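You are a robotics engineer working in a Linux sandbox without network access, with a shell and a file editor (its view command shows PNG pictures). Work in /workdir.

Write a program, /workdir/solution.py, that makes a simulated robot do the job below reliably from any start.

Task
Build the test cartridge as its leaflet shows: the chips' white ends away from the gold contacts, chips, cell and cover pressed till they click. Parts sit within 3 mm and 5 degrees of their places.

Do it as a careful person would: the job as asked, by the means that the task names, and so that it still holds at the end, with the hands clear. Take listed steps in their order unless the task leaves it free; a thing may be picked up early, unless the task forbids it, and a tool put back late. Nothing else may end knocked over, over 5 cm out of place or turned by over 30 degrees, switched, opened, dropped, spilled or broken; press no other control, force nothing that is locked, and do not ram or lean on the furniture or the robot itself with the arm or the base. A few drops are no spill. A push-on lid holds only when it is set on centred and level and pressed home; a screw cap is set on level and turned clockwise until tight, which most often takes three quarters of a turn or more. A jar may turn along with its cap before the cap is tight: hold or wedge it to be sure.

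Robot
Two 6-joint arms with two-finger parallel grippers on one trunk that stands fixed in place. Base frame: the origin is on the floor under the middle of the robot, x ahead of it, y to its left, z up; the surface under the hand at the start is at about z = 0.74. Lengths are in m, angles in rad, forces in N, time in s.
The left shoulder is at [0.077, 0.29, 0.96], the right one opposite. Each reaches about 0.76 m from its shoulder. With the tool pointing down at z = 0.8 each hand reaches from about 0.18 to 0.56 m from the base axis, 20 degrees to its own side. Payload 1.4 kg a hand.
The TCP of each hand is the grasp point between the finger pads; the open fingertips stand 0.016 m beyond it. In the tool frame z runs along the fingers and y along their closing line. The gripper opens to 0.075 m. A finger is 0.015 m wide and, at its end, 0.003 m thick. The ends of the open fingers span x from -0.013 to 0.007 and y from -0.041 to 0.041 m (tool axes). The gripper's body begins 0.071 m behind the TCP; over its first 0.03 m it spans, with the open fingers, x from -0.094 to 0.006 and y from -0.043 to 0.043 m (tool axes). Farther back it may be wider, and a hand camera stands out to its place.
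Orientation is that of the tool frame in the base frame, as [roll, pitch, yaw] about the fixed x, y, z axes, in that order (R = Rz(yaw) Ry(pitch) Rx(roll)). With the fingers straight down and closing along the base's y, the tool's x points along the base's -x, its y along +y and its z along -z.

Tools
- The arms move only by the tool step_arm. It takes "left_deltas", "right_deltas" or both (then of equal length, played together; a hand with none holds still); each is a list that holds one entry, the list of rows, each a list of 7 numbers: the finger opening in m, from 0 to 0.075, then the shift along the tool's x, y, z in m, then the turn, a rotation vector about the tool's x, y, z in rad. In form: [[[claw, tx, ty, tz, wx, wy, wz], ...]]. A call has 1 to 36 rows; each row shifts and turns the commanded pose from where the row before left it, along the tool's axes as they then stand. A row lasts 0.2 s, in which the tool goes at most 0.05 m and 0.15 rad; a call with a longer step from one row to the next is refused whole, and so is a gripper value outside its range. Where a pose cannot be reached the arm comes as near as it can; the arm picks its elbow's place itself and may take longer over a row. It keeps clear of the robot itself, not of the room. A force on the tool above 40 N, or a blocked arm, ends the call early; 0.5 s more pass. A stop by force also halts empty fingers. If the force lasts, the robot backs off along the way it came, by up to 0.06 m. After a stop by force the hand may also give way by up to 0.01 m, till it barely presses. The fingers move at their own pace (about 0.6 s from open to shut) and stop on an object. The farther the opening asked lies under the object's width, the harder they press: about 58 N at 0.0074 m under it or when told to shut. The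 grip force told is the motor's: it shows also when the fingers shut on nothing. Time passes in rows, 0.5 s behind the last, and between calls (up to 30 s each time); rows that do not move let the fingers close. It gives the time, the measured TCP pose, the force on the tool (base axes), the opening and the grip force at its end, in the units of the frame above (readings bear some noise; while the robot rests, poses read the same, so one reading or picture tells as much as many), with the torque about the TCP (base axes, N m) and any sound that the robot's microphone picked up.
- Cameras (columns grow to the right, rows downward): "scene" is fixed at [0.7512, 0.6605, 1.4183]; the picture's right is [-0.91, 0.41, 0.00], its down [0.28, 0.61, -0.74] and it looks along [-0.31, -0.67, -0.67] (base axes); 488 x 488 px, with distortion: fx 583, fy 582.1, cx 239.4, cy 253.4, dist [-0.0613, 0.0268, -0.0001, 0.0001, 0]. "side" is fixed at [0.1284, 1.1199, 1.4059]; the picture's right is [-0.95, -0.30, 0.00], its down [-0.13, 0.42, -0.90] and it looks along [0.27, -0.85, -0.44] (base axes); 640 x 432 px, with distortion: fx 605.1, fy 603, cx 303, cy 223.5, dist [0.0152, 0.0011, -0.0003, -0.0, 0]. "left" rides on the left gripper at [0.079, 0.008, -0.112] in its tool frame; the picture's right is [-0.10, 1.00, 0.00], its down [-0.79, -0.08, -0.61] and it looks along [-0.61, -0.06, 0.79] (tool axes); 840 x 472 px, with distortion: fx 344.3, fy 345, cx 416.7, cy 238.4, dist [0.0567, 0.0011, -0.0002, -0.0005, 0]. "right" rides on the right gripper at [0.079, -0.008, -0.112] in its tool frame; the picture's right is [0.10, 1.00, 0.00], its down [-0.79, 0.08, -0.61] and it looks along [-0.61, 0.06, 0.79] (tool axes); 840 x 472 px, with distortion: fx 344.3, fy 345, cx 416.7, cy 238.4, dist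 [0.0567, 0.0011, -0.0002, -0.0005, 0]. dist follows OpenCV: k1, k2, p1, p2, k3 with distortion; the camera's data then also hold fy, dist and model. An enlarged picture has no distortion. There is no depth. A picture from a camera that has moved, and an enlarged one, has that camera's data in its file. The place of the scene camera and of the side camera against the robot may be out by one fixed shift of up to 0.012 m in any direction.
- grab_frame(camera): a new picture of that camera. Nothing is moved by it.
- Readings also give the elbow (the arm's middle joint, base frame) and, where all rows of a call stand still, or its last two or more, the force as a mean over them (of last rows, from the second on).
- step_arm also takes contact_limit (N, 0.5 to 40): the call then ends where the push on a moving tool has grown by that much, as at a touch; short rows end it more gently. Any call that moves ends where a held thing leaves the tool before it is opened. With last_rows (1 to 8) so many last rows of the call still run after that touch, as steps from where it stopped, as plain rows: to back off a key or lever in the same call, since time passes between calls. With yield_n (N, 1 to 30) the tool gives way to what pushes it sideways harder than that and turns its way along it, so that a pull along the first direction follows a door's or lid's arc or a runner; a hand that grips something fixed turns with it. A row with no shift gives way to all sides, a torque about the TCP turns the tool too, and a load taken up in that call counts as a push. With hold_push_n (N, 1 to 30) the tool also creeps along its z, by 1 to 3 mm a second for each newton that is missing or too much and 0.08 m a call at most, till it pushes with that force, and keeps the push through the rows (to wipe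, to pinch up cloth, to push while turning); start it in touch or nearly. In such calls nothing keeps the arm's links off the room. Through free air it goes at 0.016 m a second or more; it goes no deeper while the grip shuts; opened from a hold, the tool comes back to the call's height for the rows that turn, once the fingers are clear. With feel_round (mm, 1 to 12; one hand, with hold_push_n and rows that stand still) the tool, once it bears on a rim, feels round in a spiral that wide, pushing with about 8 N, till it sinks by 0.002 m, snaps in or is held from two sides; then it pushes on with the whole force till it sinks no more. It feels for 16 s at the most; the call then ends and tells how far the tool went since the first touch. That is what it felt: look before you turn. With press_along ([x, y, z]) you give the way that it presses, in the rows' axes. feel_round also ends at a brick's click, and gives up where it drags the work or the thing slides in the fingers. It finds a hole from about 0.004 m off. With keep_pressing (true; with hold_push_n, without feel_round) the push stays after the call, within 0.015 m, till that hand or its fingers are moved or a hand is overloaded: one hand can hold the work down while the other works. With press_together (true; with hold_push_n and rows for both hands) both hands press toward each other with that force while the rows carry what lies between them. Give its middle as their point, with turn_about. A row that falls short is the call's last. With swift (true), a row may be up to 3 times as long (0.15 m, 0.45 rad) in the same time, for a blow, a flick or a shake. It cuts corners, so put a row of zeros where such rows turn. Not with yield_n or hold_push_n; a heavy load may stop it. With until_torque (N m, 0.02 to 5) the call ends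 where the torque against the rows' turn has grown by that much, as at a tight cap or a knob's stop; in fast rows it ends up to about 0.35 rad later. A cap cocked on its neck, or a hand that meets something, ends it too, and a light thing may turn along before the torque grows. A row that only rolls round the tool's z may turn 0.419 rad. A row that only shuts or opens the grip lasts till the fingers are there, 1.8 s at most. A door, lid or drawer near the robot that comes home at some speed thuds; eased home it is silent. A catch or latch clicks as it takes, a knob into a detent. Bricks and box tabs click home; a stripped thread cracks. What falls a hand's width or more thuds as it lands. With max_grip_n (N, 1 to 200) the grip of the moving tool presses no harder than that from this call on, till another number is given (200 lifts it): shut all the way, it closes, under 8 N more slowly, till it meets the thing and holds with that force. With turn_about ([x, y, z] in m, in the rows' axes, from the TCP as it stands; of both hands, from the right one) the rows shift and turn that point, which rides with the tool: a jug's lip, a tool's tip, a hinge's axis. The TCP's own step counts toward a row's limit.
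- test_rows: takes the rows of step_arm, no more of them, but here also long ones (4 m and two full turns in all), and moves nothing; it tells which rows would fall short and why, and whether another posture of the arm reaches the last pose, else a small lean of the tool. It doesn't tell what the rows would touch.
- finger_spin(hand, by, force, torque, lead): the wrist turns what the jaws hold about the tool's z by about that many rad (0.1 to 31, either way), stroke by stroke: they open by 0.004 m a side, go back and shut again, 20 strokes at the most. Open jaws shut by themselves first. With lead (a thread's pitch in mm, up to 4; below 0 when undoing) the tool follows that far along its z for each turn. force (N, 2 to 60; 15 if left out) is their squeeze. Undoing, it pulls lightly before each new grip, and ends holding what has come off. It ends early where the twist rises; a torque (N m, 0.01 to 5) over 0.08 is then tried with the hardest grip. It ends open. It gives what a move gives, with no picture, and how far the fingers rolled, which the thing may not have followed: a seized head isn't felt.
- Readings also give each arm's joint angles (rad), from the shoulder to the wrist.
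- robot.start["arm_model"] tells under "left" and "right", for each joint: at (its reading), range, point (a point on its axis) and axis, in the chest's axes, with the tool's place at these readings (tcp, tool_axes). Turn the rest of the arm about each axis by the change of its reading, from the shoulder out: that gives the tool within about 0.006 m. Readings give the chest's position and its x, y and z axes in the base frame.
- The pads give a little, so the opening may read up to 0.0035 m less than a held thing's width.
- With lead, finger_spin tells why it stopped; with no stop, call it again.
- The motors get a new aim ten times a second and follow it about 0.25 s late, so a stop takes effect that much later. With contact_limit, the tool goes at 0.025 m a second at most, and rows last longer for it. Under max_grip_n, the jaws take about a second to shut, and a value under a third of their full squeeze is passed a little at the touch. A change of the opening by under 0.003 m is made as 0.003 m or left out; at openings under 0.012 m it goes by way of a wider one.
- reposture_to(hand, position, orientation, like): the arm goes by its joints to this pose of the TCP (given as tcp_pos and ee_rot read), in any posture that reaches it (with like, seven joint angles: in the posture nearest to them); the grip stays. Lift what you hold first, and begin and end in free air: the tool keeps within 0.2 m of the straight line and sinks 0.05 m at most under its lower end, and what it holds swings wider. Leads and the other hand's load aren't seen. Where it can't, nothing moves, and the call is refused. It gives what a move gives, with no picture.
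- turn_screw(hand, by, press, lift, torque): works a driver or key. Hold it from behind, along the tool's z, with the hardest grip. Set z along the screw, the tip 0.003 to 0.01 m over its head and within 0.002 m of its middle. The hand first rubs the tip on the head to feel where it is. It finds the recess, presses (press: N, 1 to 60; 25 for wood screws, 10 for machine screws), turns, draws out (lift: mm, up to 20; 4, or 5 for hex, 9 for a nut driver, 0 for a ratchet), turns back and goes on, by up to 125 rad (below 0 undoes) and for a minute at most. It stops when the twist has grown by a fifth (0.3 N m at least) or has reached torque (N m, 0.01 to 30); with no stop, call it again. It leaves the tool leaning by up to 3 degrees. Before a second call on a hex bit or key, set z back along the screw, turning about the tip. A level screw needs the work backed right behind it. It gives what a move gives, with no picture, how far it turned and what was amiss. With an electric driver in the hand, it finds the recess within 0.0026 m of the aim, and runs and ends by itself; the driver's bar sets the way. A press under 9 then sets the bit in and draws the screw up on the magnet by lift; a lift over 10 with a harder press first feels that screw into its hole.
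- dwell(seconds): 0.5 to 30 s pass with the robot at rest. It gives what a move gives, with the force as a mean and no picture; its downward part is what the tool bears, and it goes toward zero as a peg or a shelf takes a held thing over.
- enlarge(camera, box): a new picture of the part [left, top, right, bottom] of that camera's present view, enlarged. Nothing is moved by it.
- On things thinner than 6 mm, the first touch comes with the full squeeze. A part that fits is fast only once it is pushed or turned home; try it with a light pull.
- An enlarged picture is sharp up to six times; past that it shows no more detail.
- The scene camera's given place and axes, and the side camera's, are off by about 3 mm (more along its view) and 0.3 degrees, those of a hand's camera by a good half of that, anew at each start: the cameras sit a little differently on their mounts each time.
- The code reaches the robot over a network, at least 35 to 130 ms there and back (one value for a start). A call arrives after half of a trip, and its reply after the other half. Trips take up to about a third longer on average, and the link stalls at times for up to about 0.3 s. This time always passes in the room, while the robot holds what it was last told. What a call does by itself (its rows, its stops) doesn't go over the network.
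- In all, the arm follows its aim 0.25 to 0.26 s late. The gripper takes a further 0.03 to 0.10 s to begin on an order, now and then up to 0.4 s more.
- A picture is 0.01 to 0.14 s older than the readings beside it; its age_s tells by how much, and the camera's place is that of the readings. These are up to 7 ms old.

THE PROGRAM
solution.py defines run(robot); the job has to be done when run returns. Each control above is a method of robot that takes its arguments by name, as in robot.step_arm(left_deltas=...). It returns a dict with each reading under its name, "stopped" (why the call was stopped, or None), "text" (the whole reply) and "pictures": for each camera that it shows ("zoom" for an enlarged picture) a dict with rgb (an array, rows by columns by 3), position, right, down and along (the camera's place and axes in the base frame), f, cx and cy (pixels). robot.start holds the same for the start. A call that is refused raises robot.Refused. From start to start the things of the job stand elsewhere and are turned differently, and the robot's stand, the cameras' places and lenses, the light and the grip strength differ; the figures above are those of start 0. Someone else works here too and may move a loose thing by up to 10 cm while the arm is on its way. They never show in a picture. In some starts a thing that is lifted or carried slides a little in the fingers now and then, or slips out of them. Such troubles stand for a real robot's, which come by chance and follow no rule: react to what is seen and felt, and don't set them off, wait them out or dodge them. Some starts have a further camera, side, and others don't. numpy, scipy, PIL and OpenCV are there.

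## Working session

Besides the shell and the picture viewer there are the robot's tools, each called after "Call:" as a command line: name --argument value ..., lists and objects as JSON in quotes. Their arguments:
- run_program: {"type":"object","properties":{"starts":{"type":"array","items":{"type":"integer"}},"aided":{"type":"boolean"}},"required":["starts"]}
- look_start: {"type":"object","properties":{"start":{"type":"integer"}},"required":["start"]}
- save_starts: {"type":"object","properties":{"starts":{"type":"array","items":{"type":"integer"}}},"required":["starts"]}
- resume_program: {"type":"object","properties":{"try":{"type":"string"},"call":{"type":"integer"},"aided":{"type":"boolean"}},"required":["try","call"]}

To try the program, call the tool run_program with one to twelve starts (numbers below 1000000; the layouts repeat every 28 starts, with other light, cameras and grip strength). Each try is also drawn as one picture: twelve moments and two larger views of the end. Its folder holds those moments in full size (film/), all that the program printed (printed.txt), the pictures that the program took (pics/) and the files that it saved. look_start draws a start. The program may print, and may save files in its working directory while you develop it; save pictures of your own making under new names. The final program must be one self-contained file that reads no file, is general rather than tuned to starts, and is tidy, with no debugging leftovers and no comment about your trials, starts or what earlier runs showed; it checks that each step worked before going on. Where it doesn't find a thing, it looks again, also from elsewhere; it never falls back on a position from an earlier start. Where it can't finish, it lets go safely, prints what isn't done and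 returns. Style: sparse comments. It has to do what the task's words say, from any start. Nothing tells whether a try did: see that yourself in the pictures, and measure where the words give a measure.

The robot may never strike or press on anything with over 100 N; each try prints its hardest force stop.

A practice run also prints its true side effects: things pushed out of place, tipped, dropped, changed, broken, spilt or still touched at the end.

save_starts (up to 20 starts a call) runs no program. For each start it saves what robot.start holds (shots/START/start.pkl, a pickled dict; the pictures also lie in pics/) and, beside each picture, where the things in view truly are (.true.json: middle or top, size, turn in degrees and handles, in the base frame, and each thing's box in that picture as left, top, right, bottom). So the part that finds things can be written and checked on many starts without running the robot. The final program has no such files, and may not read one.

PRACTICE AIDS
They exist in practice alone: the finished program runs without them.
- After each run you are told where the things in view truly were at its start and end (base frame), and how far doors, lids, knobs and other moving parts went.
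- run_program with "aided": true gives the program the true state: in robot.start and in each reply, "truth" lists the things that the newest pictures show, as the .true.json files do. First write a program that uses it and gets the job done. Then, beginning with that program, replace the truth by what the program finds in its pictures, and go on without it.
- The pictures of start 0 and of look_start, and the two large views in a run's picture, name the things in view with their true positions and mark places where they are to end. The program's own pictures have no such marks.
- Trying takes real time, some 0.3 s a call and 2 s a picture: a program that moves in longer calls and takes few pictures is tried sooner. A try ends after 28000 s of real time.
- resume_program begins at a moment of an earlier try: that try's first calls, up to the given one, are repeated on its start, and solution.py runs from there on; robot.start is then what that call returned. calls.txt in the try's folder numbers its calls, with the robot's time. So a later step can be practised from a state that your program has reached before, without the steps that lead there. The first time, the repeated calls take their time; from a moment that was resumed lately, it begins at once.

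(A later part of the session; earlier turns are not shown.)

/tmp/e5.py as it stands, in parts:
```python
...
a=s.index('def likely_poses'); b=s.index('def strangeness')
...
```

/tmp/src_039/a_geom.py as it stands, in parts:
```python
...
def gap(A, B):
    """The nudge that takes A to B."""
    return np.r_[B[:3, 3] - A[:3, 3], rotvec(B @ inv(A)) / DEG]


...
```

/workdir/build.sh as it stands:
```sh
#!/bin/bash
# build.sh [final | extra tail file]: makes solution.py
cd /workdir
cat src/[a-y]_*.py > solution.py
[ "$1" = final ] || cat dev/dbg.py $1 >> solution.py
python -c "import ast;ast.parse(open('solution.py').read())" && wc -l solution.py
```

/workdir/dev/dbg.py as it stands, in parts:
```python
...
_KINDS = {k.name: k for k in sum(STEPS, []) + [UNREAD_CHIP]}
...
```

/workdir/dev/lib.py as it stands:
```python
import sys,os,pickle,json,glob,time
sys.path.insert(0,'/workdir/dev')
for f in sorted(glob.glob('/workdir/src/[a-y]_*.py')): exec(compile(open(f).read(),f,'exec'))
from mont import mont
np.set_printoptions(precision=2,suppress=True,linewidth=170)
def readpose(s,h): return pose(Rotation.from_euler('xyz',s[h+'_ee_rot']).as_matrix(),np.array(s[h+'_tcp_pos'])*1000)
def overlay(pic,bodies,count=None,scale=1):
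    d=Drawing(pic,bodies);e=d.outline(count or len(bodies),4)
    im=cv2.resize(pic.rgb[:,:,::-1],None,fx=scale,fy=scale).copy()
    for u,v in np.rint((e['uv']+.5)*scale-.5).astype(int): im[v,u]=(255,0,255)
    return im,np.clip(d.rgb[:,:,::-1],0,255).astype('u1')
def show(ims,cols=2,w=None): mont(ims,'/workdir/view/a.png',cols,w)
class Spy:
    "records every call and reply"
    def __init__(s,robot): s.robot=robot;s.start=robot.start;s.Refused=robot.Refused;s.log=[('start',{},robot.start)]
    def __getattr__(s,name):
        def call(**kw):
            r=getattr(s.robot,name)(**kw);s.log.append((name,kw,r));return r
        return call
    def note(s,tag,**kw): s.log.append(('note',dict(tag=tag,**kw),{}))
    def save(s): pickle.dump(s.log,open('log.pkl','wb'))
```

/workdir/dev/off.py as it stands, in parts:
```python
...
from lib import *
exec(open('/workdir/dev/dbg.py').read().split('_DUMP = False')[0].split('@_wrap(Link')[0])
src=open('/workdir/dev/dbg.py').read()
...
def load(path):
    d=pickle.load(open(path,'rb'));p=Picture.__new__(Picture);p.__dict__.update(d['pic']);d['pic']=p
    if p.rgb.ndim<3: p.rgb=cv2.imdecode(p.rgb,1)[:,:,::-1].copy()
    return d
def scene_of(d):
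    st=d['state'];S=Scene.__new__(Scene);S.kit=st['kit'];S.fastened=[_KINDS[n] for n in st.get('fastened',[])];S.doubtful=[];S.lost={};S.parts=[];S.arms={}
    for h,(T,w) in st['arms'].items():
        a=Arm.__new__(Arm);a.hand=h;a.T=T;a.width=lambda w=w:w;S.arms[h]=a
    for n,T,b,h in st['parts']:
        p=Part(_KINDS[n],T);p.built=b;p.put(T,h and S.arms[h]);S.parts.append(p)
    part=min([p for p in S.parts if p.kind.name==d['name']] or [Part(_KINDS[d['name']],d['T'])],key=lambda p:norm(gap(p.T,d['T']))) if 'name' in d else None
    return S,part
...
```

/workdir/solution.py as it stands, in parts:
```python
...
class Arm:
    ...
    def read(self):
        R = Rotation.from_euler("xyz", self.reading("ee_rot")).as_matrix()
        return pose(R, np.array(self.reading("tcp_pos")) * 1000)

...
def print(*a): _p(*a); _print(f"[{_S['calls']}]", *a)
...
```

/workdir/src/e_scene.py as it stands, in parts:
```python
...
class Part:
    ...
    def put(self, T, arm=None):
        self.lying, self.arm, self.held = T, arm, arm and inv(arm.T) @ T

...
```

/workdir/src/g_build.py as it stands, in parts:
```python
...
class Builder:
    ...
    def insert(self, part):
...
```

Call:
run_program --starts '[88,89,90,91,92,93,94,95,96,97,98,99]'

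```text
start 88: the program ran to its end; ended at 372 s after 294 calls; force stops 0; side effects: none; picture: runs/050_start88/film.png
truly, at the start (base frame, m): cartridge board middle [0.573, 0.205, 0.767], turned -90.0 degrees; program chip middle [0.568, 0.289, 0.756], turned 103.0 degrees; picture chip middle [0.436, 0.122, 0.756], turned -99.0 degrees; memory chip middle [0.435, 0.204, 0.756], turned -121.0 degrees; logic chip middle [0.48, -0.105, 0.763], turned -90.0 degrees; coin cell middle [0.48, -0.175, 0.763], turned -90.0 degrees; cartridge cover middle [0.601, -0.135, 0.761], turned 76.0 degrees
truly, at the end (base frame, m): cartridge board middle [0.511, 0.02, 0.762], turned -90.0 degrees; program chip middle [0.515, 0.064, 0.766], turned -90.0 degrees; picture chip middle [0.515, 0.041, 0.765], turned -90.0 degrees; memory chip middle [0.515, 0.018, 0.765], turned -91.0 degrees; coin cell middle [0.517, -0.022, 0.765], turned -90.0 degrees; cartridge cover middle [0.51, 0.02, 0.764], turned -90.0 degrees
[294] The cartridge is built.

start 89: the program ran to its end; ended at 353 s after 271 calls; force stops 0; side effects: none; picture: runs/050_start89/film.png
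truly, at the start (base frame, m): cartridge board middle [0.523, 0.205, 0.767], turned -90.0 degrees; program chip middle [0.466, 0.327, 0.745], turned -58.0 degrees; picture chip middle [0.378, 0.184, 0.756], turned 146.0 degrees; memory chip middle [0.388, 0.255, 0.756], turned 18.0 degrees; logic chip middle [0.43, -0.105, 0.763], turned -90.0 degrees; coin cell middle [0.43, -0.175, 0.763], turned -90.0 degrees; cartridge cover middle [0.523, -0.165, 0.761], turned -90.0 degrees; cartridge bottom shell middle [0.46, 0.02, 0.757], turned -90.0 degrees; cartridge kit board middle [0.475, 0.02, 0.751], turned -90.0 degrees
truly, at the end (base frame, m): cartridge board middle [0.461, 0.02, 0.762], turned -90.0 degrees; program chip middle [0.465, 0.065, 0.765], turned -90.0 degrees; picture chip middle [0.465, 0.042, 0.765], turned -90.0 degrees; memory chip middle [0.465, 0.019, 0.765], turned -90.0 degrees; logic chip middle [0.465, 0.0, 0.766], turned -90.0 degrees; coin cell middle [0.467, -0.022, 0.765], turned -90.0 degrees; cartridge cover middle [0.46, 0.02, 0.764], turned -90.0 degrees
[271] The cartridge is built.

start 90: the program ran to its end; ended at 321 s after 262 calls; force stops 0; side effects: none; picture: runs/050_start90/film.png
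truly, at the start (base frame, m): cartridge board middle [0.573, 0.205, 0.767], turned -90.0 degrees; program chip middle [0.503, 0.313, 0.745], turned -101.0 degrees; picture chip middle [0.407, -0.121, 0.745], turned -19.0 degrees; memory chip middle [0.437, 0.088, 0.756], turned -33.0 degrees; logic chip middle [0.48, -0.105, 0.763], turned -90.0 degrees; coin cell middle [0.48, -0.175, 0.763], turned -90.0 degrees; cartridge cover middle [0.579, -0.192, 0.761], turned -134.0 degrees; cartridge bottom shell middle [0.51, 0.02, 0.757], turned -90.0 degrees; cartridge kit board middle [0.525, 0.02, 0.751], turned -90.0 degrees
truly, at the end (base frame, m): cartridge board middle [0.511, 0.019, 0.762], turned -90.0 degrees; program chip middle [0.515, 0.064, 0.765], turned -90.0 degrees; picture chip middle [0.515, 0.041, 0.765], turned -90.0 degrees; memory chip middle [0.515, 0.018, 0.765], turned -90.0 degrees; logic chip middle [0.515, 0.0, 0.765], turned -90.0 degrees; coin cell middle [0.517, -0.023, 0.765], turned -90.0 degrees; cartridge cover middle [0.511, 0.02, 0.764], turned -90.0 degrees
[262] The cartridge is built.

start 91: the program ran to its end; ended at 394 s after 310 calls; force stops 0; side effects: none; picture: runs/050_start91/film.png
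truly, at the start (base frame, m): cartridge board middle [0.573, 0.255, 0.767], turned -90.0 degrees; program chip middle [0.402, 0.075, 0.745], turned -158.0 degrees; picture chip middle [0.48, 0.195, 0.763], turned -90.0 degrees; memory chip middle [0.506, 0.366, 0.75], turned -179.0 degrees; logic chip middle [0.48, -0.055, 0.763], turned -90.0 degrees; coin cell middle [0.48, -0.125, 0.763], turned -90.0 degrees; cartridge cover middle [0.566, -0.15, 0.761], turned 55.0 degrees
truly, at the end (base frame, m): cartridge board middle [0.51, 0.071, 0.762], turned -90.0 degrees; program chip middle [0.514, 0.116, 0.765], turned -90.0 degrees; picture chip middle [0.515, 0.093, 0.765], turned -90.0 degrees; memory chip middle [0.515, 0.07, 0.765], turned -90.0 degrees; logic chip middle [0.515, 0.051, 0.766], turned -90.0 degrees; coin cell middle [0.516, 0.029, 0.765], turned -90.0 degrees; cartridge cover middle [0.51, 0.07, 0.764], turned -90.0 degrees
[310] The cartridge is built.

start 92: the program ran to its end; ended at 522 s after 430 calls; force stops 0; side effects: none; picture: runs/050_start92/film.png
truly, at the start (base frame, m): cartridge board middle [0.573, 0.205, 0.767], turned -90.0 degrees; program chip middle [0.404, 0.191, 0.745], turned 84.0 degrees; picture chip middle [0.434, 0.265, 0.756], turned 46.0 degrees; memory chip middle [0.4, -0.066, 0.745], turned 28.0 degrees; logic chip middle [0.48, -0.105, 0.763], turned -90.0 degrees; coin cell middle [0.48, -0.175, 0.763], turned -90.0 degrees; cartridge cover middle [0.585, -0.126, 0.761], turned -29.0 degrees
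truly, at the end (base frame, m): cartridge board middle [0.511, 0.02, 0.762], turned -90.0 degrees; program chip middle [0.515, 0.065, 0.765], turned -89.0 degrees; picture chip middle [0.515, 0.042, 0.766], turned -90.0 degrees; memory chip middle [0.515, 0.019, 0.765], turned -90.0 degrees; logic chip middle [0.516, 0.0, 0.765], turned -90.0 degrees; coin cell middle [0.517, -0.022, 0.765], turned -90.0 degrees; cartridge cover middle [0.511, 0.02, 0.764], turned -90.0 degrees
[430] The cartridge is built.

start 93: the program ran to its end; ended at 483 s after 364 calls; force stops 0; side effects: none; picture: runs/050_start93/film.png
truly, at the start (base frame, m): cartridge board middle [0.573, 0.105, 0.767], turned -90.0 degrees; program chip middle [0.567, 0.224, 0.745], turned 156.0 degrees; picture chip middle [0.655, 0.138, 0.745], turned 0.0 degrees; memory chip middle [0.434, 0.005, 0.756], turned 121.0 degrees; logic chip middle [0.48, -0.205, 0.763], turned -90.0 degrees; coin cell middle [0.48, -0.275, 0.763], turned -90.0 degrees; cartridge cover middle [0.576, -0.282, 0.761], turned -80.0 degrees
truly, at the end (base frame, m): cartridge board middle [0.511, -0.08, 0.762], turned -90.0 degrees; program chip middle [0.515, -0.035, 0.765], turned -90.0 degrees; picture chip middle [0.515, -0.058, 0.765], turned -90.0 degrees; memory chip middle [0.515, -0.081, 0.766], turned -90.0 degrees; logic chip middle [0.515, -0.1, 0.765], turned -90.0 degrees; cartridge cover middle [0.51, -0.08, 0.764], turned -90.0 degrees; cartridge bottom shell middle [0.51, -0.08, 0.757], turned -90.0 degrees
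[55] Trouble: the board is not where it was
[364] The cartridge is built.

start 94: the program ran to its end; ended at 481 s after 381 calls; force stops 0; side effects: none; picture: runs/050_start94/film.png
truly, at the start (base frame, m): cartridge board middle [0.573, 0.205, 0.767], turned -90.0 degrees; program chip middle [0.517, 0.198, 0.756], turned 44.0 degrees; picture chip middle [0.387, 0.095, 0.745], turned 2.0 degrees; memory chip middle [0.429, 0.217, 0.756], turned -158.0 degrees; logic chip middle [0.48, -0.105, 0.763], turned -90.0 degrees; coin cell middle [0.48, -0.175, 0.763], turned -90.0 degrees; cartridge cover middle [0.573, -0.165, 0.761], turned -90.0 degrees
truly, at the end (base frame, m): cartridge board middle [0.511, 0.02, 0.762], turned -90.0 degrees; program chip middle [0.515, 0.064, 0.765], turned -90.0 degrees; picture chip middle [0.515, 0.042, 0.766], turned -90.0 degrees; memory chip middle [0.516, 0.019, 0.765], turned -90.0 degrees; logic chip middle [0.516, 0.0, 0.765], turned -90.0 degrees; coin cell middle [0.517, -0.022, 0.765], turned -89.0 degrees; cartridge cover middle [0.511, 0.02, 0.764], turned -90.0 degrees
[213] Trouble: the picture chip is not where it was
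[381] The cartridge is built.

start 95: the program ran to its end; ended at 450 s after 334 calls; force stops 0; side effects: none; picture: runs/050_start95/film.png
truly, at the start (base frame, m): cartridge board middle [0.573, 0.255, 0.767], turned -90.0 degrees; program chip middle [0.439, 0.107, 0.756], turned -124.0 degrees; picture chip middle [0.549, 0.384, 0.745], turned 159.0 degrees; memory chip middle [0.448, 0.314, 0.756], turned -27.0 degrees; logic chip middle [0.48, -0.055, 0.763], turned -90.0 degrees; coin cell middle [0.48, -0.125, 0.763], turned -90.0 degrees; cartridge cover middle [0.582, -0.145, 0.761], turned 32.0 degrees
truly, at the end (base frame, m): cartridge board middle [0.51, 0.069, 0.762], turned -90.0 degrees; program chip middle [0.514, 0.114, 0.765], turned -90.0 degrees; picture chip middle [0.514, 0.091, 0.766], turned -90.0 degrees; memory chip middle [0.515, 0.068, 0.765], turned -90.0 degrees; logic chip middle [0.515, 0.05, 0.766], turned -90.0 degrees; coin cell middle [0.516, 0.027, 0.765], turned -90.0 degrees; cartridge cover middle [0.51, 0.07, 0.764], turned -90.0 degrees; cartridge bottom shell middle [0.51, 0.07, 0.757], turned -90.0 degrees; cartridge kit board middle [0.525, 0.07, 0.751], turned -90.0 degrees
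[132] Trouble: the picture chip slipped out of the fingers
[334] The cartridge is built.

start 96: the program ran to its end; ended at 517 s after 389 calls; force stops 0; side effects: none; picture: runs/050_start96/film.png
truly, at the start (base frame, m): cartridge board middle [0.573, 0.255, 0.767], turned -90.0 degrees; program chip middle [0.555, 0.359, 0.752], turned 150.0 degrees; picture chip middle [0.4, -0.001, 0.745], turned -3.0 degrees; memory chip middle [0.513, 0.222, 0.756], turned 49.0 degrees; logic chip middle [0.48, -0.055, 0.763], turned -90.0 degrees; coin cell middle [0.48, -0.125, 0.763], turned -90.0 degrees; cartridge cover middle [0.573, -0.115, 0.761], turned -90.0 degrees
truly, at the end (base frame, m): cartridge board middle [0.51, 0.07, 0.762], turned -90.0 degrees; program chip middle [0.514, 0.115, 0.766], turned -90.0 degrees; picture chip middle [0.514, 0.092, 0.765], turned -90.0 degrees; memory chip middle [0.515, 0.069, 0.765], turned -90.0 degrees; logic chip middle [0.515, 0.051, 0.765], turned -89.0 degrees; coin cell middle [0.516, 0.028, 0.765], turned -90.0 degrees; cartridge cover middle [0.51, 0.07, 0.764], turned -90.0 degrees
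[389] The cartridge is built.

start 97: the program ran to its end; ended at 392 s after 307 calls; force stops 0; side effects: none; picture: runs/050_start97/film.png
truly, at the start (base frame, m): cartridge board middle [0.573, 0.255, 0.767], turned -90.0 degrees; program chip middle [0.437, 0.105, 0.756], turned -39.0 degrees; picture chip middle [0.389, 0.188, 0.745], turned -42.0 degrees; memory chip middle [0.428, -0.014, 0.756], turned -26.0 degrees; logic chip middle [0.48, -0.055, 0.763], turned -90.0 degrees; coin cell middle [0.48, -0.125, 0.763], turned -90.0 degrees; cartridge cover middle [0.591, -0.071, 0.761], turned 134.0 degrees; cartridge bottom shell middle [0.51, 0.07, 0.757], turned -90.0 degrees; cartridge kit board middle [0.525, 0.07, 0.751], turned -90.0 degrees
truly, at the end (base frame, m): cartridge board middle [0.509, 0.069, 0.762], turned -90.0 degrees; program chip middle [0.514, 0.114, 0.765], turned -90.0 degrees; picture chip middle [0.514, 0.091, 0.765], turned -90.0 degrees; memory chip middle [0.514, 0.068, 0.765], turned -90.0 degrees; logic chip middle [0.514, 0.05, 0.765], turned -90.0 degrees; coin cell middle [0.516, 0.027, 0.765], turned -90.0 degrees; cartridge cover middle [0.51, 0.07, 0.764], turned -90.0 degrees
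[307] The cartridge is built.

start 98: the program ran to its end; ended at 465 s after 366 calls; force stops 0; side effects: none; picture: runs/050_start98/film.png
truly, at the start (base frame, m): cartridge board middle [0.573, 0.205, 0.767], turned -90.0 degrees; program chip middle [0.406, 0.082, 0.749], turned -55.0 degrees; picture chip middle [0.433, 0.032, 0.756], turned 94.0 degrees; memory chip middle [0.452, 0.129, 0.764], turned 93.0 degrees; logic chip middle [0.48, -0.105, 0.763], turned -90.0 degrees; coin cell middle [0.48, -0.175, 0.763], turned -90.0 degrees; cartridge cover middle [0.573, -0.165, 0.761], turned -90.0 degrees
truly, at the end (base frame, m): cartridge board middle [0.511, 0.02, 0.762], turned -90.0 degrees; program chip middle [0.515, 0.065, 0.766], turned -90.0 degrees; picture chip middle [0.515, 0.042, 0.765], turned -90.0 degrees; memory chip middle [0.515, 0.019, 0.765], turned -90.0 degrees; logic chip middle [0.515, 0.001, 0.765], turned -90.0 degrees; coin cell middle [0.516, -0.022, 0.765], turned -90.0 degrees; cartridge cover middle [0.511, 0.02, 0.764], turned -90.0 degrees
[175] Trouble: the big chip could not be gripped where it lay
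[366] The cartridge is built.

start 99: the program ran to its end; ended at 592 s after 482 calls; force stops 0; side effects: none; picture: runs/050_start99/film.png
truly, at the start (base frame, m): cartridge board middle [0.573, 0.205, 0.767], turned -90.0 degrees; program chip middle [0.438, 0.156, 0.756], turned 0.0 degrees; picture chip middle [0.406, -0.131, 0.745], turned -10.0 degrees; memory chip middle [0.65, 0.314, 0.745], turned -132.0 degrees; logic chip middle [0.48, -0.105, 0.763], turned -90.0 degrees; coin cell middle [0.48, -0.175, 0.763], turned -90.0 degrees; cartridge cover middle [0.563, -0.148, 0.761], turned 61.0 degrees; cartridge bottom shell middle [0.51, 0.02, 0.757], turned -90.0 degrees; cartridge kit board middle [0.525, 0.02, 0.751], turned -90.0 degrees
truly, at the end (base frame, m): cartridge board middle [0.512, 0.019, 0.762], turned -90.0 degrees; program chip middle [0.516, 0.064, 0.766], turned -90.0 degrees; picture chip middle [0.516, 0.041, 0.766], turned -90.0 degrees; memory chip middle [0.516, 0.018, 0.765], turned -90.0 degrees; logic chip middle [0.516, 0.0, 0.765], turned -90.0 degrees; coin cell middle [0.518, -0.023, 0.765], turned -90.0 degrees; cartridge cover middle [0.511, 0.019, 0.764], turned -90.0 degrees
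[482] The cartridge is built.
```

```bash
cd /workdir && for d in runs/050_*; do echo "$(basename $d) $(awk '/INSERT cover/{s=""} /bear /{s=s" |"$0} /misfit/{m=$0} END{print m s}' $d/log.txt | sed -E 's/ +/ /g; s/\[[0-9]+\] //g; s/grip [0-9]+//g; s/\[[-0-9. ]+\] yaw/yaw/g' | cut -c1-270)"; done; echo; grep -h -o -E "home [0-9]+" runs/049_*/log.txt runs/050_*/log.txt | sort | uniq -c | sort -k3 -n | tr '\n' ';'; echo; grep -E "home (9|1[0-9])" runs/049_*/log.txt runs/050_*/log.txt | cut -c1-330; sed -n '/slipped/,+14p' runs/050_start95/log.txt | cut -c1-170; grep -B8 slipped runs/050_start95/log.txt | cut -c1-170
```

```text
050_start88 misfit [0.4 0.5 0. ] [ 0.1 -0.3 0.5 -0. 0. -0. ] |bear True [ 2. -1. 4.] [ 5. -2. 12.]  yaw -90 tilt 155
050_start89 misfit [0.4 0.6 0.1] [ 0.1 -0.2 0.6 -0.1 -0. -0.2] |bear True [1. 1. 5.] [ 2. 2. 13.]  yaw 90 tilt 160
050_start90 misfit [0.3 1.8 0.1] [ 0.3 -0.1 1.8 -0. -0.1 0. ] |bear False [-4. -2. 5.] [ 3. 1. 11.]  yaw 89 tilt 145 |bear True [ 3. -3. 4.] [ 3. -2. 13.] [ 1. -1. 15.] [ 2. -0. 18.]  yaw -0 tilt 160
050_start91 misfit [0.5 0.5 0. ] [-0.4 0.1 0.5 0. 0. 0.1] |bear True [0. 0. 5.] [ 5. -1. 15.]  yaw -90 tilt 160
050_start92 misfit [0.5 1.8 0.1] [ 0.3 -0.2 1.8 0.1 -0.1 0.1] |bear False [-6. 3. 4.] [ 5. -3. 13.]  yaw -90 tilt 155 |bear True [ 5. -2. 3.] [ 4. -4. 10.] [ 3. -2. 14.] [-2. 0. 18.]  yaw 0 tilt 160
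050_start93 misfit [0.4 1.4 0.1] [ 0.2 0. 1.4 0.1 -0. 0.2] |bear False [-2. -1. 4.] [ 2. 3. 13.]  yaw 90 tilt 172 |bear True [0. 1. 2.] [ 3. 1. 10.] [ 3. 1. 14.] [ 2. 0. 17.] [ 1. -1. 21.]  yaw 90 tilt 160
050_start94 misfit [0.4 1.7 0.1] [ 0.2 0.4 1.7 -0. -0.1 -0. ] |bear False [-3. -1. 4.] [ 2. 3. 11.]  yaw 90 tilt 163 |bear True [-1. 1. 4.] [ 2. -2. 12.] [ 1. -0. 15.] [-1. 0. 18.] [-4. 3. 22.]  yaw 0 tilt 155
050_start95 misfit [0.4 0.5 0. ] [ 0.3 -0.3 0.5 -0. 0. 0. ] |bear True [ 0. -1. 4.] [ 4. -1. 14.]  yaw -90 tilt 160
050_start96 misfit [0.6 1.7 0. ] [-0.2 0. 1.7 0. 0. 0.3] |bear False [ 3. -2. 4.] [ 4. 0. 15.]  yaw -90 tilt 160 |bear True [-1. 1. 5.] [ 3. -1. 14.] [ 2. -1. 16.] [-0. 0. 21.]  yaw -89 tilt 160
050_start97 misfit [0.7 1.7 0.1] [ 0.3 -0.4 1.7 0. 0.1 0.2] |bear False [ 4. -2. 5.] [-5. 3. 13.]  yaw -90 tilt 160 |bear True [1. 1. 1.] [ 5. -2. 9.] [ 4. -2. 13.] [ 0. -0. 16.]  yaw -90 tilt 160
050_start98 misfit [0.6 1.7 0.1] [ 0.6 0.1 1.7 -0.1 -0. 0.1] |bear False [1. 1. 4.] [ 3. 2. 12.]  yaw 90 tilt 163 |bear True [ 0. -0. 1.] [ 5. -2. 10.] [ 3. -2. 14.] [-4. 3. 16.] [-2. 1. 17.]  yaw -0 tilt 160
050_start99 misfit [0.4 1.8 0.1] [ 0.3 0. 1.8 0.1 0. -0.1] |bear False [ 4. -2. 5.] [ 4. -0. 13.]  yaw -89 tilt 156 |bear True [-2. 2. 3.] [ 2. -2. 12.] [ 0. -1. 17.] [-1. 0. 19.] [-3. 3. 22.]  yaw 0 tilt 155

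      1 home 0;    118 home 1;    225 home 2;     70 home 3;     21 home 4;     10 home 5;      4 home 6;      1 home 7;      1 home 8;      1 home 9;      1 home 10;
runs/049_start77/log.txt:[302]   home 10 [-0.4  1.6  1.2] [-1.   0.5 -0. ] [0.6 1.5 0.2] [-1.  -0.3 -0.1] [ 0.2 -0.8  0.3] [ 0.5 -0.6 -0.1] [1.  0.2 1.2] [-0.4  1.1 -0.4] [-0.4 -0.8 -0.3] [ 0.8 -0.3 -0.1 -0.1  0.2 -0.2] look 0.61
runs/050_start92/log.txt:[151]   home 9 [0.4 0.4 2.7] [-0.2 -0.7  0.3] [-0.9 -1.3  0.7] [ 0.4 -1.6  1.1] [-0.3 -0.7 -1. ] [ 0.2 -0.2 -1.3] [ 1.4  1.8 -1. ] [ 1.3 -0.8  1.1] [-0.2  0.  -1.4  3.6 -0.1  0.2] look 0.80
[132] Trouble: the picture chip slipped out of the fingers
[132] RECOVER t=183 real=356
[136]   RESTATE
[137] kit [510.4  77.6 751. ] yaw 0 tilt 0 0.2
[138] search left [490.1 337.2 903.9] yaw -0 tilt 175
[140] find picture chip False [-1.2  0.3 -0.8 -0.3  0.  -0.6] 0.20 51
[141] find picture chip False [ 0.1  0.  -0.   0.3 -1.  -0. ] 0.00 0
[142] FOUND picture chip [533.5 344.9 751.1] yaw -156 tilt 0
[142] identify picture chip [534.9 344.2 751. ] True (1.4s)
[142] PICK picture chip [533.5 344.9 751.1] yaw -156 tilt 0 t=197 real=382
[145]   close left w 36.5 [533.7 343.2 773.7] yaw 114 tilt 165
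[149]   home 2 [-0.1  1.6  2.4] [-0.2  0.3  0.9 -0.2  0.1  0.1] look 0.94
[152]   gripped 35.6 [ 0.1  0.8 -1.1 -0.2 -0.2  0.1]
[154] INSERT picture chip [532.3 343.5 764.8] yaw -156 tilt 1 t=216 real=412
[162]   home 2 [0.6 0.4 1.6] [-0.5  0.   0.9 -0.2  0.  -0. ] look 0.88
[117] misfit [0.5 0.4 0.4] [ 0.4  0.2  0.4 -0.4 -0.1  0.3]
[117] PICK picture chip [534.6 390.7 740.9] yaw -111 tilt 1 t=160 real=324
[120]   close left w 15.8 [534.9 389.9 758.4] yaw 69 tilt 170
[124]   home 2 [-0.9  0.2  3.1] [-0.3 -0.1 -1.2  0.1  0.3  0.3] look 0.93
[129]   gripped 15.0 [ 0.6  0.2 -0.6  0.1  0.   0.4]
[131] LAY_DOWN picture chip [535.8 389.8 752.9] yaw -111 tilt 0 t=180 real=352
[132]   TEXT stopped in row 11 (left hand): the held thing left the tool; the commanded pose is now the measured one
[132]   STOP stopped in row 11 (left hand): the held thing left the tool; the commanded pose is now the
[132] Trouble: the picture chip slipped out of the fingers
```

```bash
cd /workdir && cat src/a_geom.py; ./build.sh final; python -m pyflakes solution.py 2>&1 | head; python -m vulture solution.py 2>&1 | head; python -m black --version; awk 'length>100' solution.py | wc -l; awk 'length>110' solution.py | wc -l
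```

```text
"""Builds the test cartridge: board, three big chips, logic chip, coin cell, cover.

Lengths are in mm inside this file. Every thing has a small polygon model; fitting these
models to the edges in the pictures tells where the things and the hands truly are.
"""
import contextlib
import itertools
import re

import cv2
import numpy as np
from scipy.spatial import cKDTree
from scipy.spatial.transform import Rotation

DEG = np.pi / 180
HANDS = {"left": 1, "right": -1}


# ---------------------------------------------------------------- poses

def pose(R=None, p=(0, 0, 0)):
    T = np.eye(4)
    if R is not None:
        T[:3, :3] = R
    T[:3, 3] = p
    return T


def shift(x=0, y=0, z=0):
    return pose(p=(x, y, z))


def rot(v):
    return cv2.Rodrigues(np.asarray(v, float))[0]


def turn(x=0, y=0, z=0):
    return pose(rot(np.array([x, y, z]) * DEG))


def rotvec(T):
    return Rotation.from_matrix(T[:3, :3]).as_rotvec()


def inv(T):
    return pose(T[:3, :3].T, -T[:3, :3].T @ T[:3, 3])


def apply(T, P):
    return np.asarray(P, float) @ T[:3, :3].T + T[:3, 3]


def nudged(T, d):
    """T shifted by d[:3] and turned about its own origin by d[3:] degrees, in outer axes."""
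    return pose(rot(np.asarray(d[3:]) * DEG) @ T[:3, :3], T[:3, 3] + d[:3])


def gap(A, B):
    """The nudge that takes A to B."""
    return np.r_[B[:3, 3] - A[:3, 3], rotvec(B @ inv(A)) / DEG]


def norm(v):
    return float(np.linalg.norm(v))


def heading(T):
    return np.arctan2(T[1, 0] - T[0, 1], T[0, 0] + T[1, 1]) / DEG


def tilt(T):
    return np.arccos(np.clip(T[2, 2], -1, 1)) / DEG


def levelled(T):
    return nudged(T, np.r_[0, 0, 0, np.cross(np.sign(T[2, 2]) * T[:3, 2], [0, 0, 1]) / DEG])


def swivelled(T, angles):
    """One pose or a stack of them, each turned about its own origin."""
    turned = turn(*angles) @ T
    turned[..., :3, 3] = T[..., :3, 3]
    return turned


def tool_pose(p, yaw=0, lean=0):
    """Fingers down, closing level; a positive lean points them away from the hand's camera."""
    return shift(*p) @ turn(z=yaw) @ turn(y=180 - lean)


def between(A, B, step, angle, least=1):
    d = gap(A, B)
    n = max(least, int(np.ceil(max(norm(d[:3]) / step, norm(d[3:]) / angle))))
    return [nudged(A, d * k / n) for k in range(1, n + 1)]


# ---------------------------------------------------------------- boxes

def lattice(box, step):
    """Points through a box (x0, x1, y0, y1, z0, z1), its corners among them."""
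    axes = [np.linspace(a, b, int(np.ceil((b - a) / step)) + 1) for a, b in np.reshape(box, (3, 2))]
    return np.array(list(itertools.product(*axes)))


def solids_at(T, boxes):
    return [(inv(T @ shift(*(b[::2] + b[1::2]) / 2)), (b[1::2] - b[::2]) / 2)
            for b in np.array(boxes, float)]


def clearance(clouds, solids):
    """How far each cloud of points stays from the solids. A gap in height counts 2.5 times."""
    P = np.moveaxis(clouds, -1, 0).reshape(3, -1).astype("f4")
    least = np.full(P.shape[1], 99, "f4")
    for T, half in solids:
        x, y, z = np.abs(T[:3, :3].astype("f4") @ P + T[:3, 3:].astype("f4")) - half[:, None].astype("f4")
        least = np.minimum(least, np.maximum(np.maximum(x, y), 2.5 * z))
    return least.reshape(clouds.shape[:-1]).min(-1)


# ---------------------------------------------------------------- arm kinematics

JOINT_LOW = np.array([-2.583, -1.536, 0.035, -1.536, 0.035, -2.059])
JOINT_HIGH = np.array([3.019, 2.059, 3.054, 1.536, 3.107, 2.059])
JOINT_ZERO = np.array([0, 0, np.pi / 2, np.pi / 2, np.pi / 2, 0])
WRIST = np.array([-44, 0, -166.3, 1])  # in the tool's frame


def forward(hand, q):
    """The tool's pose, and a point and the axis of each joint."""
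    s = HANDS[hand]
    points = np.array([[60, 0, 960], [80, 0, 960], [80, 0, 1224], [325, 0, 1284],
                       [325, 0, 1210], [325, 0, 1210]]) + [0, 300.0 * s, 0]
    axes = np.array([[0, 0, -s], [0, 1, 0], [0, 1, 0], [0, 1, 0], [s, 0, 0], [0, 0, s]], float)
    T, P, A = np.eye(4), [], []
    for p, a, angle in zip(points, axes, q - JOINT_ZERO):
        P.append(apply(T, p))
        A.append(T[:3, :3] @ a)
        R = rot(a * angle)
        T = T @ pose(R, p - R @ p)
    return T @ tool_pose((281, 300 * s, 1043.7)), np.array(P), np.array(A)


def joints_for(hand, T):
    """Joint angles for one tool pose or a stack of them; NaN where it is out of reach."""
    s = HANDS[hand]
    x, y, z = T[..., :3, 0], T[..., :3, 1], T[..., :3, 2]
    w = T[..., :3, :] @ WRIST - [60, 300 * s, 960]
    swing = np.arctan2(w[..., 1], w[..., 0])
    across = np.stack([-np.sin(swing), np.cos(swing), 0 * swing], -1)
    pitch = np.arctan2(-z[..., 0] * np.cos(swing) - z[..., 1] * np.sin(swing), -z[..., 2])
    side = np.arcsin(np.clip((z * across).sum(-1), -1, 1))
    spin = np.arctan2(-(x * across).sum(-1), (y * across).sum(-1))
    out = np.hypot(w[..., 0], w[..., 1]) - 20 + 74 * np.sin(pitch)
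    up = w[..., 2] + 74 * np.cos(pitch)
    upper, fore = 264, np.hypot(245, 60)
    c = (out ** 2 + up ** 2 - upper ** 2 - fore ** 2) / (2 * upper * fore)
    bend = np.arccos(np.where(np.abs(c) < 1, c, np.nan))
    q2 = np.arctan2(out, up) - np.arctan2(fore * np.sin(bend), upper + fore * np.cos(bend))
    q3 = bend + np.arctan2(60, 245)
    q4 = (pitch - q2 - q3) % (2 * np.pi) - np.pi
    return np.stack([-s * swing, q2, q3, q4, np.pi / 2 + s * side, s * spin], -1)


def ease(hand, T):
    """How far (rad) the arm stays from its joint limits and from being stretched out."""
    q = joints_for(hand, T)
    room = np.minimum(q - JOINT_LOW, JOINT_HIGH - q).min(-1)
    bend = q[..., 2] - 0.5
    return np.nan_to_num(np.minimum(room, 1.2 * bend * np.abs(bend)), nan=-1)


2163 solution.py
python3.13: No module named pyflakes
python3.13: No module named vulture
70
10
python3.13: No module named black
```

```bash
cd /workdir && cat > dev/lint.py <<'E'
import ast,sys,collections,re
src=open('/workdir/solution.py').read(); t=ast.parse(src)
loads=collections.Counter(); attrs=collections.Counter()
for n in ast.walk(t):
    if isinstance(n,ast.Name) and isinstance(n.ctx,ast.Load): loads[n.id]+=1
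    if isinstance(n,ast.Attribute) and isinstance(n.ctx,ast.Load): attrs[n.attr]+=1
def names(n): return [x.id for x in ast.walk(n) if isinstance(x,ast.Name) and isinstance(x.ctx,ast.Store)]
for n in t.body:
    if isinstance(n,(ast.FunctionDef,ast.ClassDef)) and not loads[n.name]: print('unused',n.name)
    if isinstance(n,ast.Assign):
        for k in sum(map(names,n.targets),[]):
            if not loads[k]: print('unused const',k)
    if isinstance(n,ast.ClassDef):
        for m in n.body:
            if isinstance(m,ast.FunctionDef) and not attrs[m.name] and m.name!='__init__': print('unused method',n.name,m.name)
            if isinstance(m,ast.Assign):
                for k in sum(map(names,m.targets),[]):
                    if not attrs[k]: print('unused class const',k)
for n in ast.walk(t):
    if isinstance(n,ast.Attribute) and isinstance(n.ctx,ast.Store) and not attrs[n.attr]: print('unused attr',n.attr,n.lineno)
    if isinstance(n,ast.FunctionDef):
        used={x.id for x in ast.walk(n) if isinstance(x,ast.Name) and isinstance(x.ctx,ast.Load)}
        for k in set(names(n))|{a.arg for a in n.args.args}:
            if k not in used and k not in('_','self','cls'): print('unused local',n.name,k)
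E
python dev/lint.py; for f in src/*.py; do awk -v f=$f 'length>100{print f":"NR": "$0}' $f; done | cut -c1-175
```

```text
unused run
src/a_geom.py:115:         x, y, z = np.abs(T[:3, :3].astype("f4") @ P + T[:3, 3:].astype("f4")) - half[:, None].astype("f4")
src/b_vision.py:138:         light = np.where(self.shiny[:-1], 0.8, 0.66 + 0.34 * np.clip(n[keep] @ pic.T[2, :3], -0.3, 1))
src/b_vision.py:210:         weight = self.weight[quad[edge]] * np.minimum(1, 0.3 + length[edge] / step) / (1 + either_way)
src/b_vision.py:211:         return dict(C=C[ok], uv=uv[ok], normal=normal[ok], either_way=either_way[ok], weight=weight[ok])
src/b_vision.py:307:             w = weight * (good.clip(0.4, 1) - 0.4) / 0.6 / (1 + ((offset - J @ d) / width) ** 2) ** 2
src/b_vision.py:328:         tries = seeds[rng.integers(len(seeds), size=500)] + size * rng.normal(size=(500, 6)) @ root.T
src/c_parts.py:26:             s.patch(x + 1.4 - length, x - 1.4 + length, y + row - 0.8, y + row + 0.8, 12.12, (50, 10, 12))
src/c_parts.py:66:         s.walls(*(rect(4 - length, 4 + length, y - width, y + width, z) for z in (floor, top)), SLATE)
src/c_parts.py:215:     boxes: the room it takes. jaws: its pinches. seat: its place, in the part that it goes on. hover: the height over that place
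src/c_parts.py:244:     return before, after, width + abs(skew) / 4 + abs(roll) / 10, cost + abs(skew) / 6 + abs(roll) / 3
src/c_parts.py:248:     jaws = [pinch((0, 0, 7.6), 90, 36.5), *[pinch((x, 0, 7.6), 0, 15.8, abs(x) / 8) for x in (0, 8, -8)]]
src/c_parts.py:264:               *[pinch((4, -1, 5.6), 90, 38, 0, skew) for skew in (0, -8, 8, -15, 15)]], SHELL, shift(z=7), 9.5,
src/c_parts.py:271:                   [pinch((0, 0, 7.6), 0, 8.2), pinch((0, 0, 7.6), 90, 26.4)], BOARD, shift(4, -19.5, 1.9),
src/c_parts.py:281:                 for y in (-42, 42) for skew in (0, -15, 15) for roll in (0, -8, 8)], SHELL, shift(z=2.76), 8, 1.5,
src/d_arm.py:53:             q = joints_for(self.hand, shift(*(0.1 * ([60, 300 * HANDS[self.hand], 960] - T[:3, 3]))) @ T)
src/d_arm.py:76:             [self.kernel(a[0], b[0]) + a[2] * (a is b) for b in self.sightings] for a in self.sightings]))
src/d_arm.py:167:         return self.command([*rise, aside, *between(aside, start, 2, 5), *between(start, aim, 2.4, 5)])
src/d_arm.py:170:         return self.command([shift(*np.multiply(d, (k + 1) / steps)) @ self.aim for k in range(steps)],
src/d_arm.py:182:         """Rows through the aims, slower where the arm is so stretched that its errors change fast."""
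src/d_arm.py:184:         errors = joints_for(self.hand, swivelled(poses, self.drift[3:])) - joints_for(self.hand, poses)
src/d_arm.py:185:         changes = np.nan_to_num(np.abs(np.diff(errors, axis=0)).max(1) / self.SETTLING, nan=4).clip(0, 12)
src/d_arm.py:200:             reply = self.link.call("step_arm", **{f"{self.hand}_deltas": [rows[k:k + 36]]}, **options)
src/d_arm.py:214:                            orientation=Rotation.from_matrix(self.aim[:3, :3]).as_euler("xyz").tolist())
src/e_scene.py:103:     votes = np.where((b > 1.2 * r) & (g > 1.15 * r) & (b < 1.7 * g), 1, -0.3 * pic.shows(P)).astype("f4")
src/e_scene.py:109:         _, best, _, (j, i) = cv2.minMaxLoc(cv2.filter2D(votes, -1, mat, borderType=cv2.BORDER_CONSTANT))
src/e_scene.py:151:         self.fastened = []  # kinds that have clicked home, and now go with the part that they are on
src/e_scene.py:209:         return any(((np.abs(P - [x, y, 7]) < [a, b, 4.5]).all(1)).any() and norm(T[:2, 3] - [x, y]) > 3
src/e_scene.py:254:         fast, rest = [(shape, inv(T) @ at) for shape, at in self.bodies(built=True)], self.bodies(built=False)
src/e_scene.py:256:         radii = [r for r in (40, 20, 8, 4) if r < 1.5 * doubt] + [2, 1] + [0.5] * (focus is not None)
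src/e_scene.py:279:         fits = [(fit_pose([pic], shapes, guess, variance(spread, spread, lean, turning), others, radii),
src/e_scene.py:298:             fit = max(fit, self.fit(part.kind, part.T, pic, spread, turning, part), key=lambda f: f.score * f.sure())
src/e_scene.py:350:             if any(self.in_sight(wide, Part(first, self.kit @ T).around(0)) < 0.3 for T in first.homes):
src/e_scene.py:398:         _, most, _, peak = cv2.minMaxLoc(cv2.GaussianBlur(strange.astype("f4"), (0, 0), 0.45 * size))
src/e_scene.py:402:         if (np.abs(apply(inv(self.seat(SHELL)), pic.on_level(peak, level + 15)))[:2] < [29, 62]).all():
src/e_scene.py:407:         found, known = [], [apply(T, k.middle) for p in self.parts for k, T in self.members(p.kind, p.T)]
src/f_plan.py:62:         """The cost of pushing the part home with each grip, or of setting it on with a given one."""
src/f_plan.py:80:         P = np.swapaxes(places[:, :3, :3] @ lattice((x0, x1, y0, y1, 2, 13), 13).T + places[:, :3, 3:], 1, 2)
src/f_plan.py:100:             best = np.minimum(best, (costs + at_seat[hand][k] + kind.costs[k]).min(1, initial=np.inf))
src/f_plan.py:109:         here = {hand: self.grip_cost(hand, part, T, self.SPARE_TO_TAKE) + kind.costs for hand in HANDS}
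src/f_plan.py:112:         total = {hand: here[hand] + np.where(from_below > -0.3, passing, at_seat[hand]) for hand in HANDS}
src/f_plan.py:120:                                             here[hand][k] + self.REGRIP + costs.min(0, initial=np.inf))
src/f_plan.py:124:         """Where to lay the held part, upright for a better grip or else in a given rest; the cost."""
src/f_plan.py:135:                     + self.grip_cost(hand, part, places[k], self.SPARE_TO_LEAVE, grip)[0], places[k])
src/f_plan.py:146:         tools, widths = map(np.array, zip(*[(top @ turn(z=yaw + flip) @ tip, width) for yaw, width in kind.presses
src/f_plan.py:159:         corners, middle, solids = apply(part.T, part.kind.corners), part.middle(), self.scene.solids(part)
src/f_plan.py:162:         for angle, level in itertools.product(range(0, 360, 30), np.arange(low + 2.5, corners[:, 2].max() - 2, 2.5)):
src/f_plan.py:165:             goal = apply(shift(*(behind + 6) * way + [0, 0, 5]) @ part.T, lattice(part.kind.bounds, 8))
src/f_plan.py:166:             there = shortfall(clearance(goal, solids), 12) + abs(goal[:, 0].mean() - 400) / 50 + (level - low) / 3
src/f_plan.py:169:                 costs = np.max([self.work_cost(hand, shift(*s * way) @ tools, np.zeros(len(tools)), 0, solids)
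src/f_plan.py:171:                 options.append((costs.min() + there, hand, tools[costs.argmin()], (behind + 12) * way))
src/f_plan.py:178:                           for y in range(-255, 256, 15) for yaw in range(-90, 91, 30) for tip in TIPS[7::2]])
src/f_plan.py:181:         costs = np.linalg.norm(tools[:, :3, 3] - part.middle(), axis=1) / 30 + self.reach_cost(hand, tools)
src/f_plan.py:187:             if busy.query(P)[0].min() > 42 and clearance(P + [0, 0, 8], solids[:1] + solids[2:]) > 8:
src/f_plan.py:202:             costs[k] += crowding(min(room, 20) - 4.5) + crowding(2 * clearance(P[1], solids_at(np.eye(4), kind.boxes)))
src/f_plan.py:213:         cost[ok] += np.where((P[..., 2].min(1) > self.scene.kit[2, 3] + 38) & (P[..., 0].min(1) > 200),
src/f_plan.py:225:         costs = self.posture_cost(part.arm.hand, poses @ inv(part.held), middles) + middles[:, 2] / 50
src/f_plan.py:232:             total = costs[near] + self.posture_cost(taker, poses[near] @ kind.holds[k], middles[near])
src/g_build.py:9:              (600, 400), (600, 50), (330, 250)]  # looked at in turn, they show the bench within reach
src/g_build.py:137:             pic = self.scene.look(arm, focus, part.kind.on is BOARD) if at_work else arm.shoot(focus)
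src/g_build.py:163:         return part.kind is not UNREAD_CHIP and aside < 2.2 and high < 1.1 + 1.5 * part.clicked and slant < 3
src/g_build.py:168:         """From a little way off along back: lines the fingers up with grip G, moves in and shuts."""
src/g_build.py:172:         hover = next((h for h in clear + np.arange(0, 24, 4) if clearance(P + h * back, solids) > 5), clear)
src/g_build.py:174:         out = self.home(arm, lambda: arm.T, lambda: shift(*hover * back) @ part.T @ G, marks, back, 1.2,
src/g_build.py:181:             if -0.9 - 0.1 * attempt < deep < 1.2 + 0.5 * attempt and norm(off) < 2.8 + 0.4 * attempt:
src/g_build.py:354:             out = self.home(arm, lambda: part.T, above, kind.feet, up, 0.7 if kind.on is SHELL else 0.5, observe)
src/g_build.py:360:                     self.bear_down(arm, part, self.COVER_FORCE if kind is COVER else self.PRESS_FORCES[0])
src/g_build.py:403:             if part.kind.presses and self.perched(part) and not (part.clicked and self.seated(part)):
src/g_build.py:434:         cost, place = min((self.plan.place_to_lay(part, rest) for rest in rests), key=lambda o: o[0])
src/g_build.py:450:         return min(todo, key=lambda p: -1 if self.perched(p) else min(map(np.min, self.plan.pick(p).values())))
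src/g_build.py:483:     print("Not fitted: " + ", ".join(kind.name for kind in left) if left else "The cartridge is built.")
```

```bash
cd /tmp && cat > t4.py <<'E'
import sys; sys.path.insert(0,'/workdir/dev')
from off import *
import re
out=sys.stdout.write
for name,base in (('board','bottom shell'),('cover','board')):
  res=[]
  for run in sorted(glob.glob('/workdir/runs/04[89]_start*')+glob.glob('/workdir/runs/050_start*')):
    log=open(run+'/log.txt').read()
    for m in re.finditer(r'\[ *(\d+)\] *INSERT '+name,log):
        c0=int(m.group(1))
        dumps=sorted((int(os.path.basename(f)[1:4]),f) for f in glob.glob(run+'/d*_find.pkl'))
        f=[f for c,f in dumps if c>c0][0]
        d=load(f)
        if d['name']!=name: continue
        S,part=scene_of(d); part.put(d['result'][0],part.arm)
        b=S.part(_KINDS[base])
        fit=S.fit(b.kind,b.T,d['pic'],1,1,b)
        res.append((fit.score,fit.points,run[-7:],gap(b.T,fit.T)))
  res.sort(key=lambda r:r[0])
  out(name+' '+' '.join(f"{s:.2f}/{p}" for s,p,r,g in res)+'\n'); out(str([r[2] for r in res[:4]])+'\n'); out(str(np.abs([r[3] for r in res]).max(0))+'\n')
E
python t4.py
```

```text
board 0.00/0 0.00/0 0.00/0 0.00/0 0.00/0 0.00/0 0.26/4 0.50/243 0.52/186 0.54/236 0.58/129 0.59/226 0.60/223 0.60/244 0.61/132 0.63/129 0.64/131 0.64/269 0.64/89 0.64/24 0.65/181 0.66/262 0.67/10 0.67/7 0.69/161 0.71/91 0.71/226 0.71/104 0.72/93 0.72/189 0.73/227 0.78/251 0.81/26 0.83/218 0.83/31 0.91/15
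['start69', 'start81', 'start87', 'start91']
[0.94 1.51 1.99 0.92 0.85 0.34]
cover 0.00/0 0.00/0 0.52/86 0.57/87 0.57/244 0.58/117 0.59/97 0.60/75 0.60/50 0.61/52 0.62/110 0.63/74 0.64/103 0.69/160 0.69/143 0.70/150 0.71/117 0.71/169 0.72/80 0.73/124 0.73/192 0.76/132 0.76/84 0.77/73 0.78/57 0.79/183 0.79/223 0.81/175 0.82/114 0.82/199 0.82/231 0.83/138 0.83/253 0.84/92 0.85/72 0.88/133
['start79', 'start80', 'start83', 'start81']
[0.79 1.16 0.62 2.52 0.65 0.97]
```

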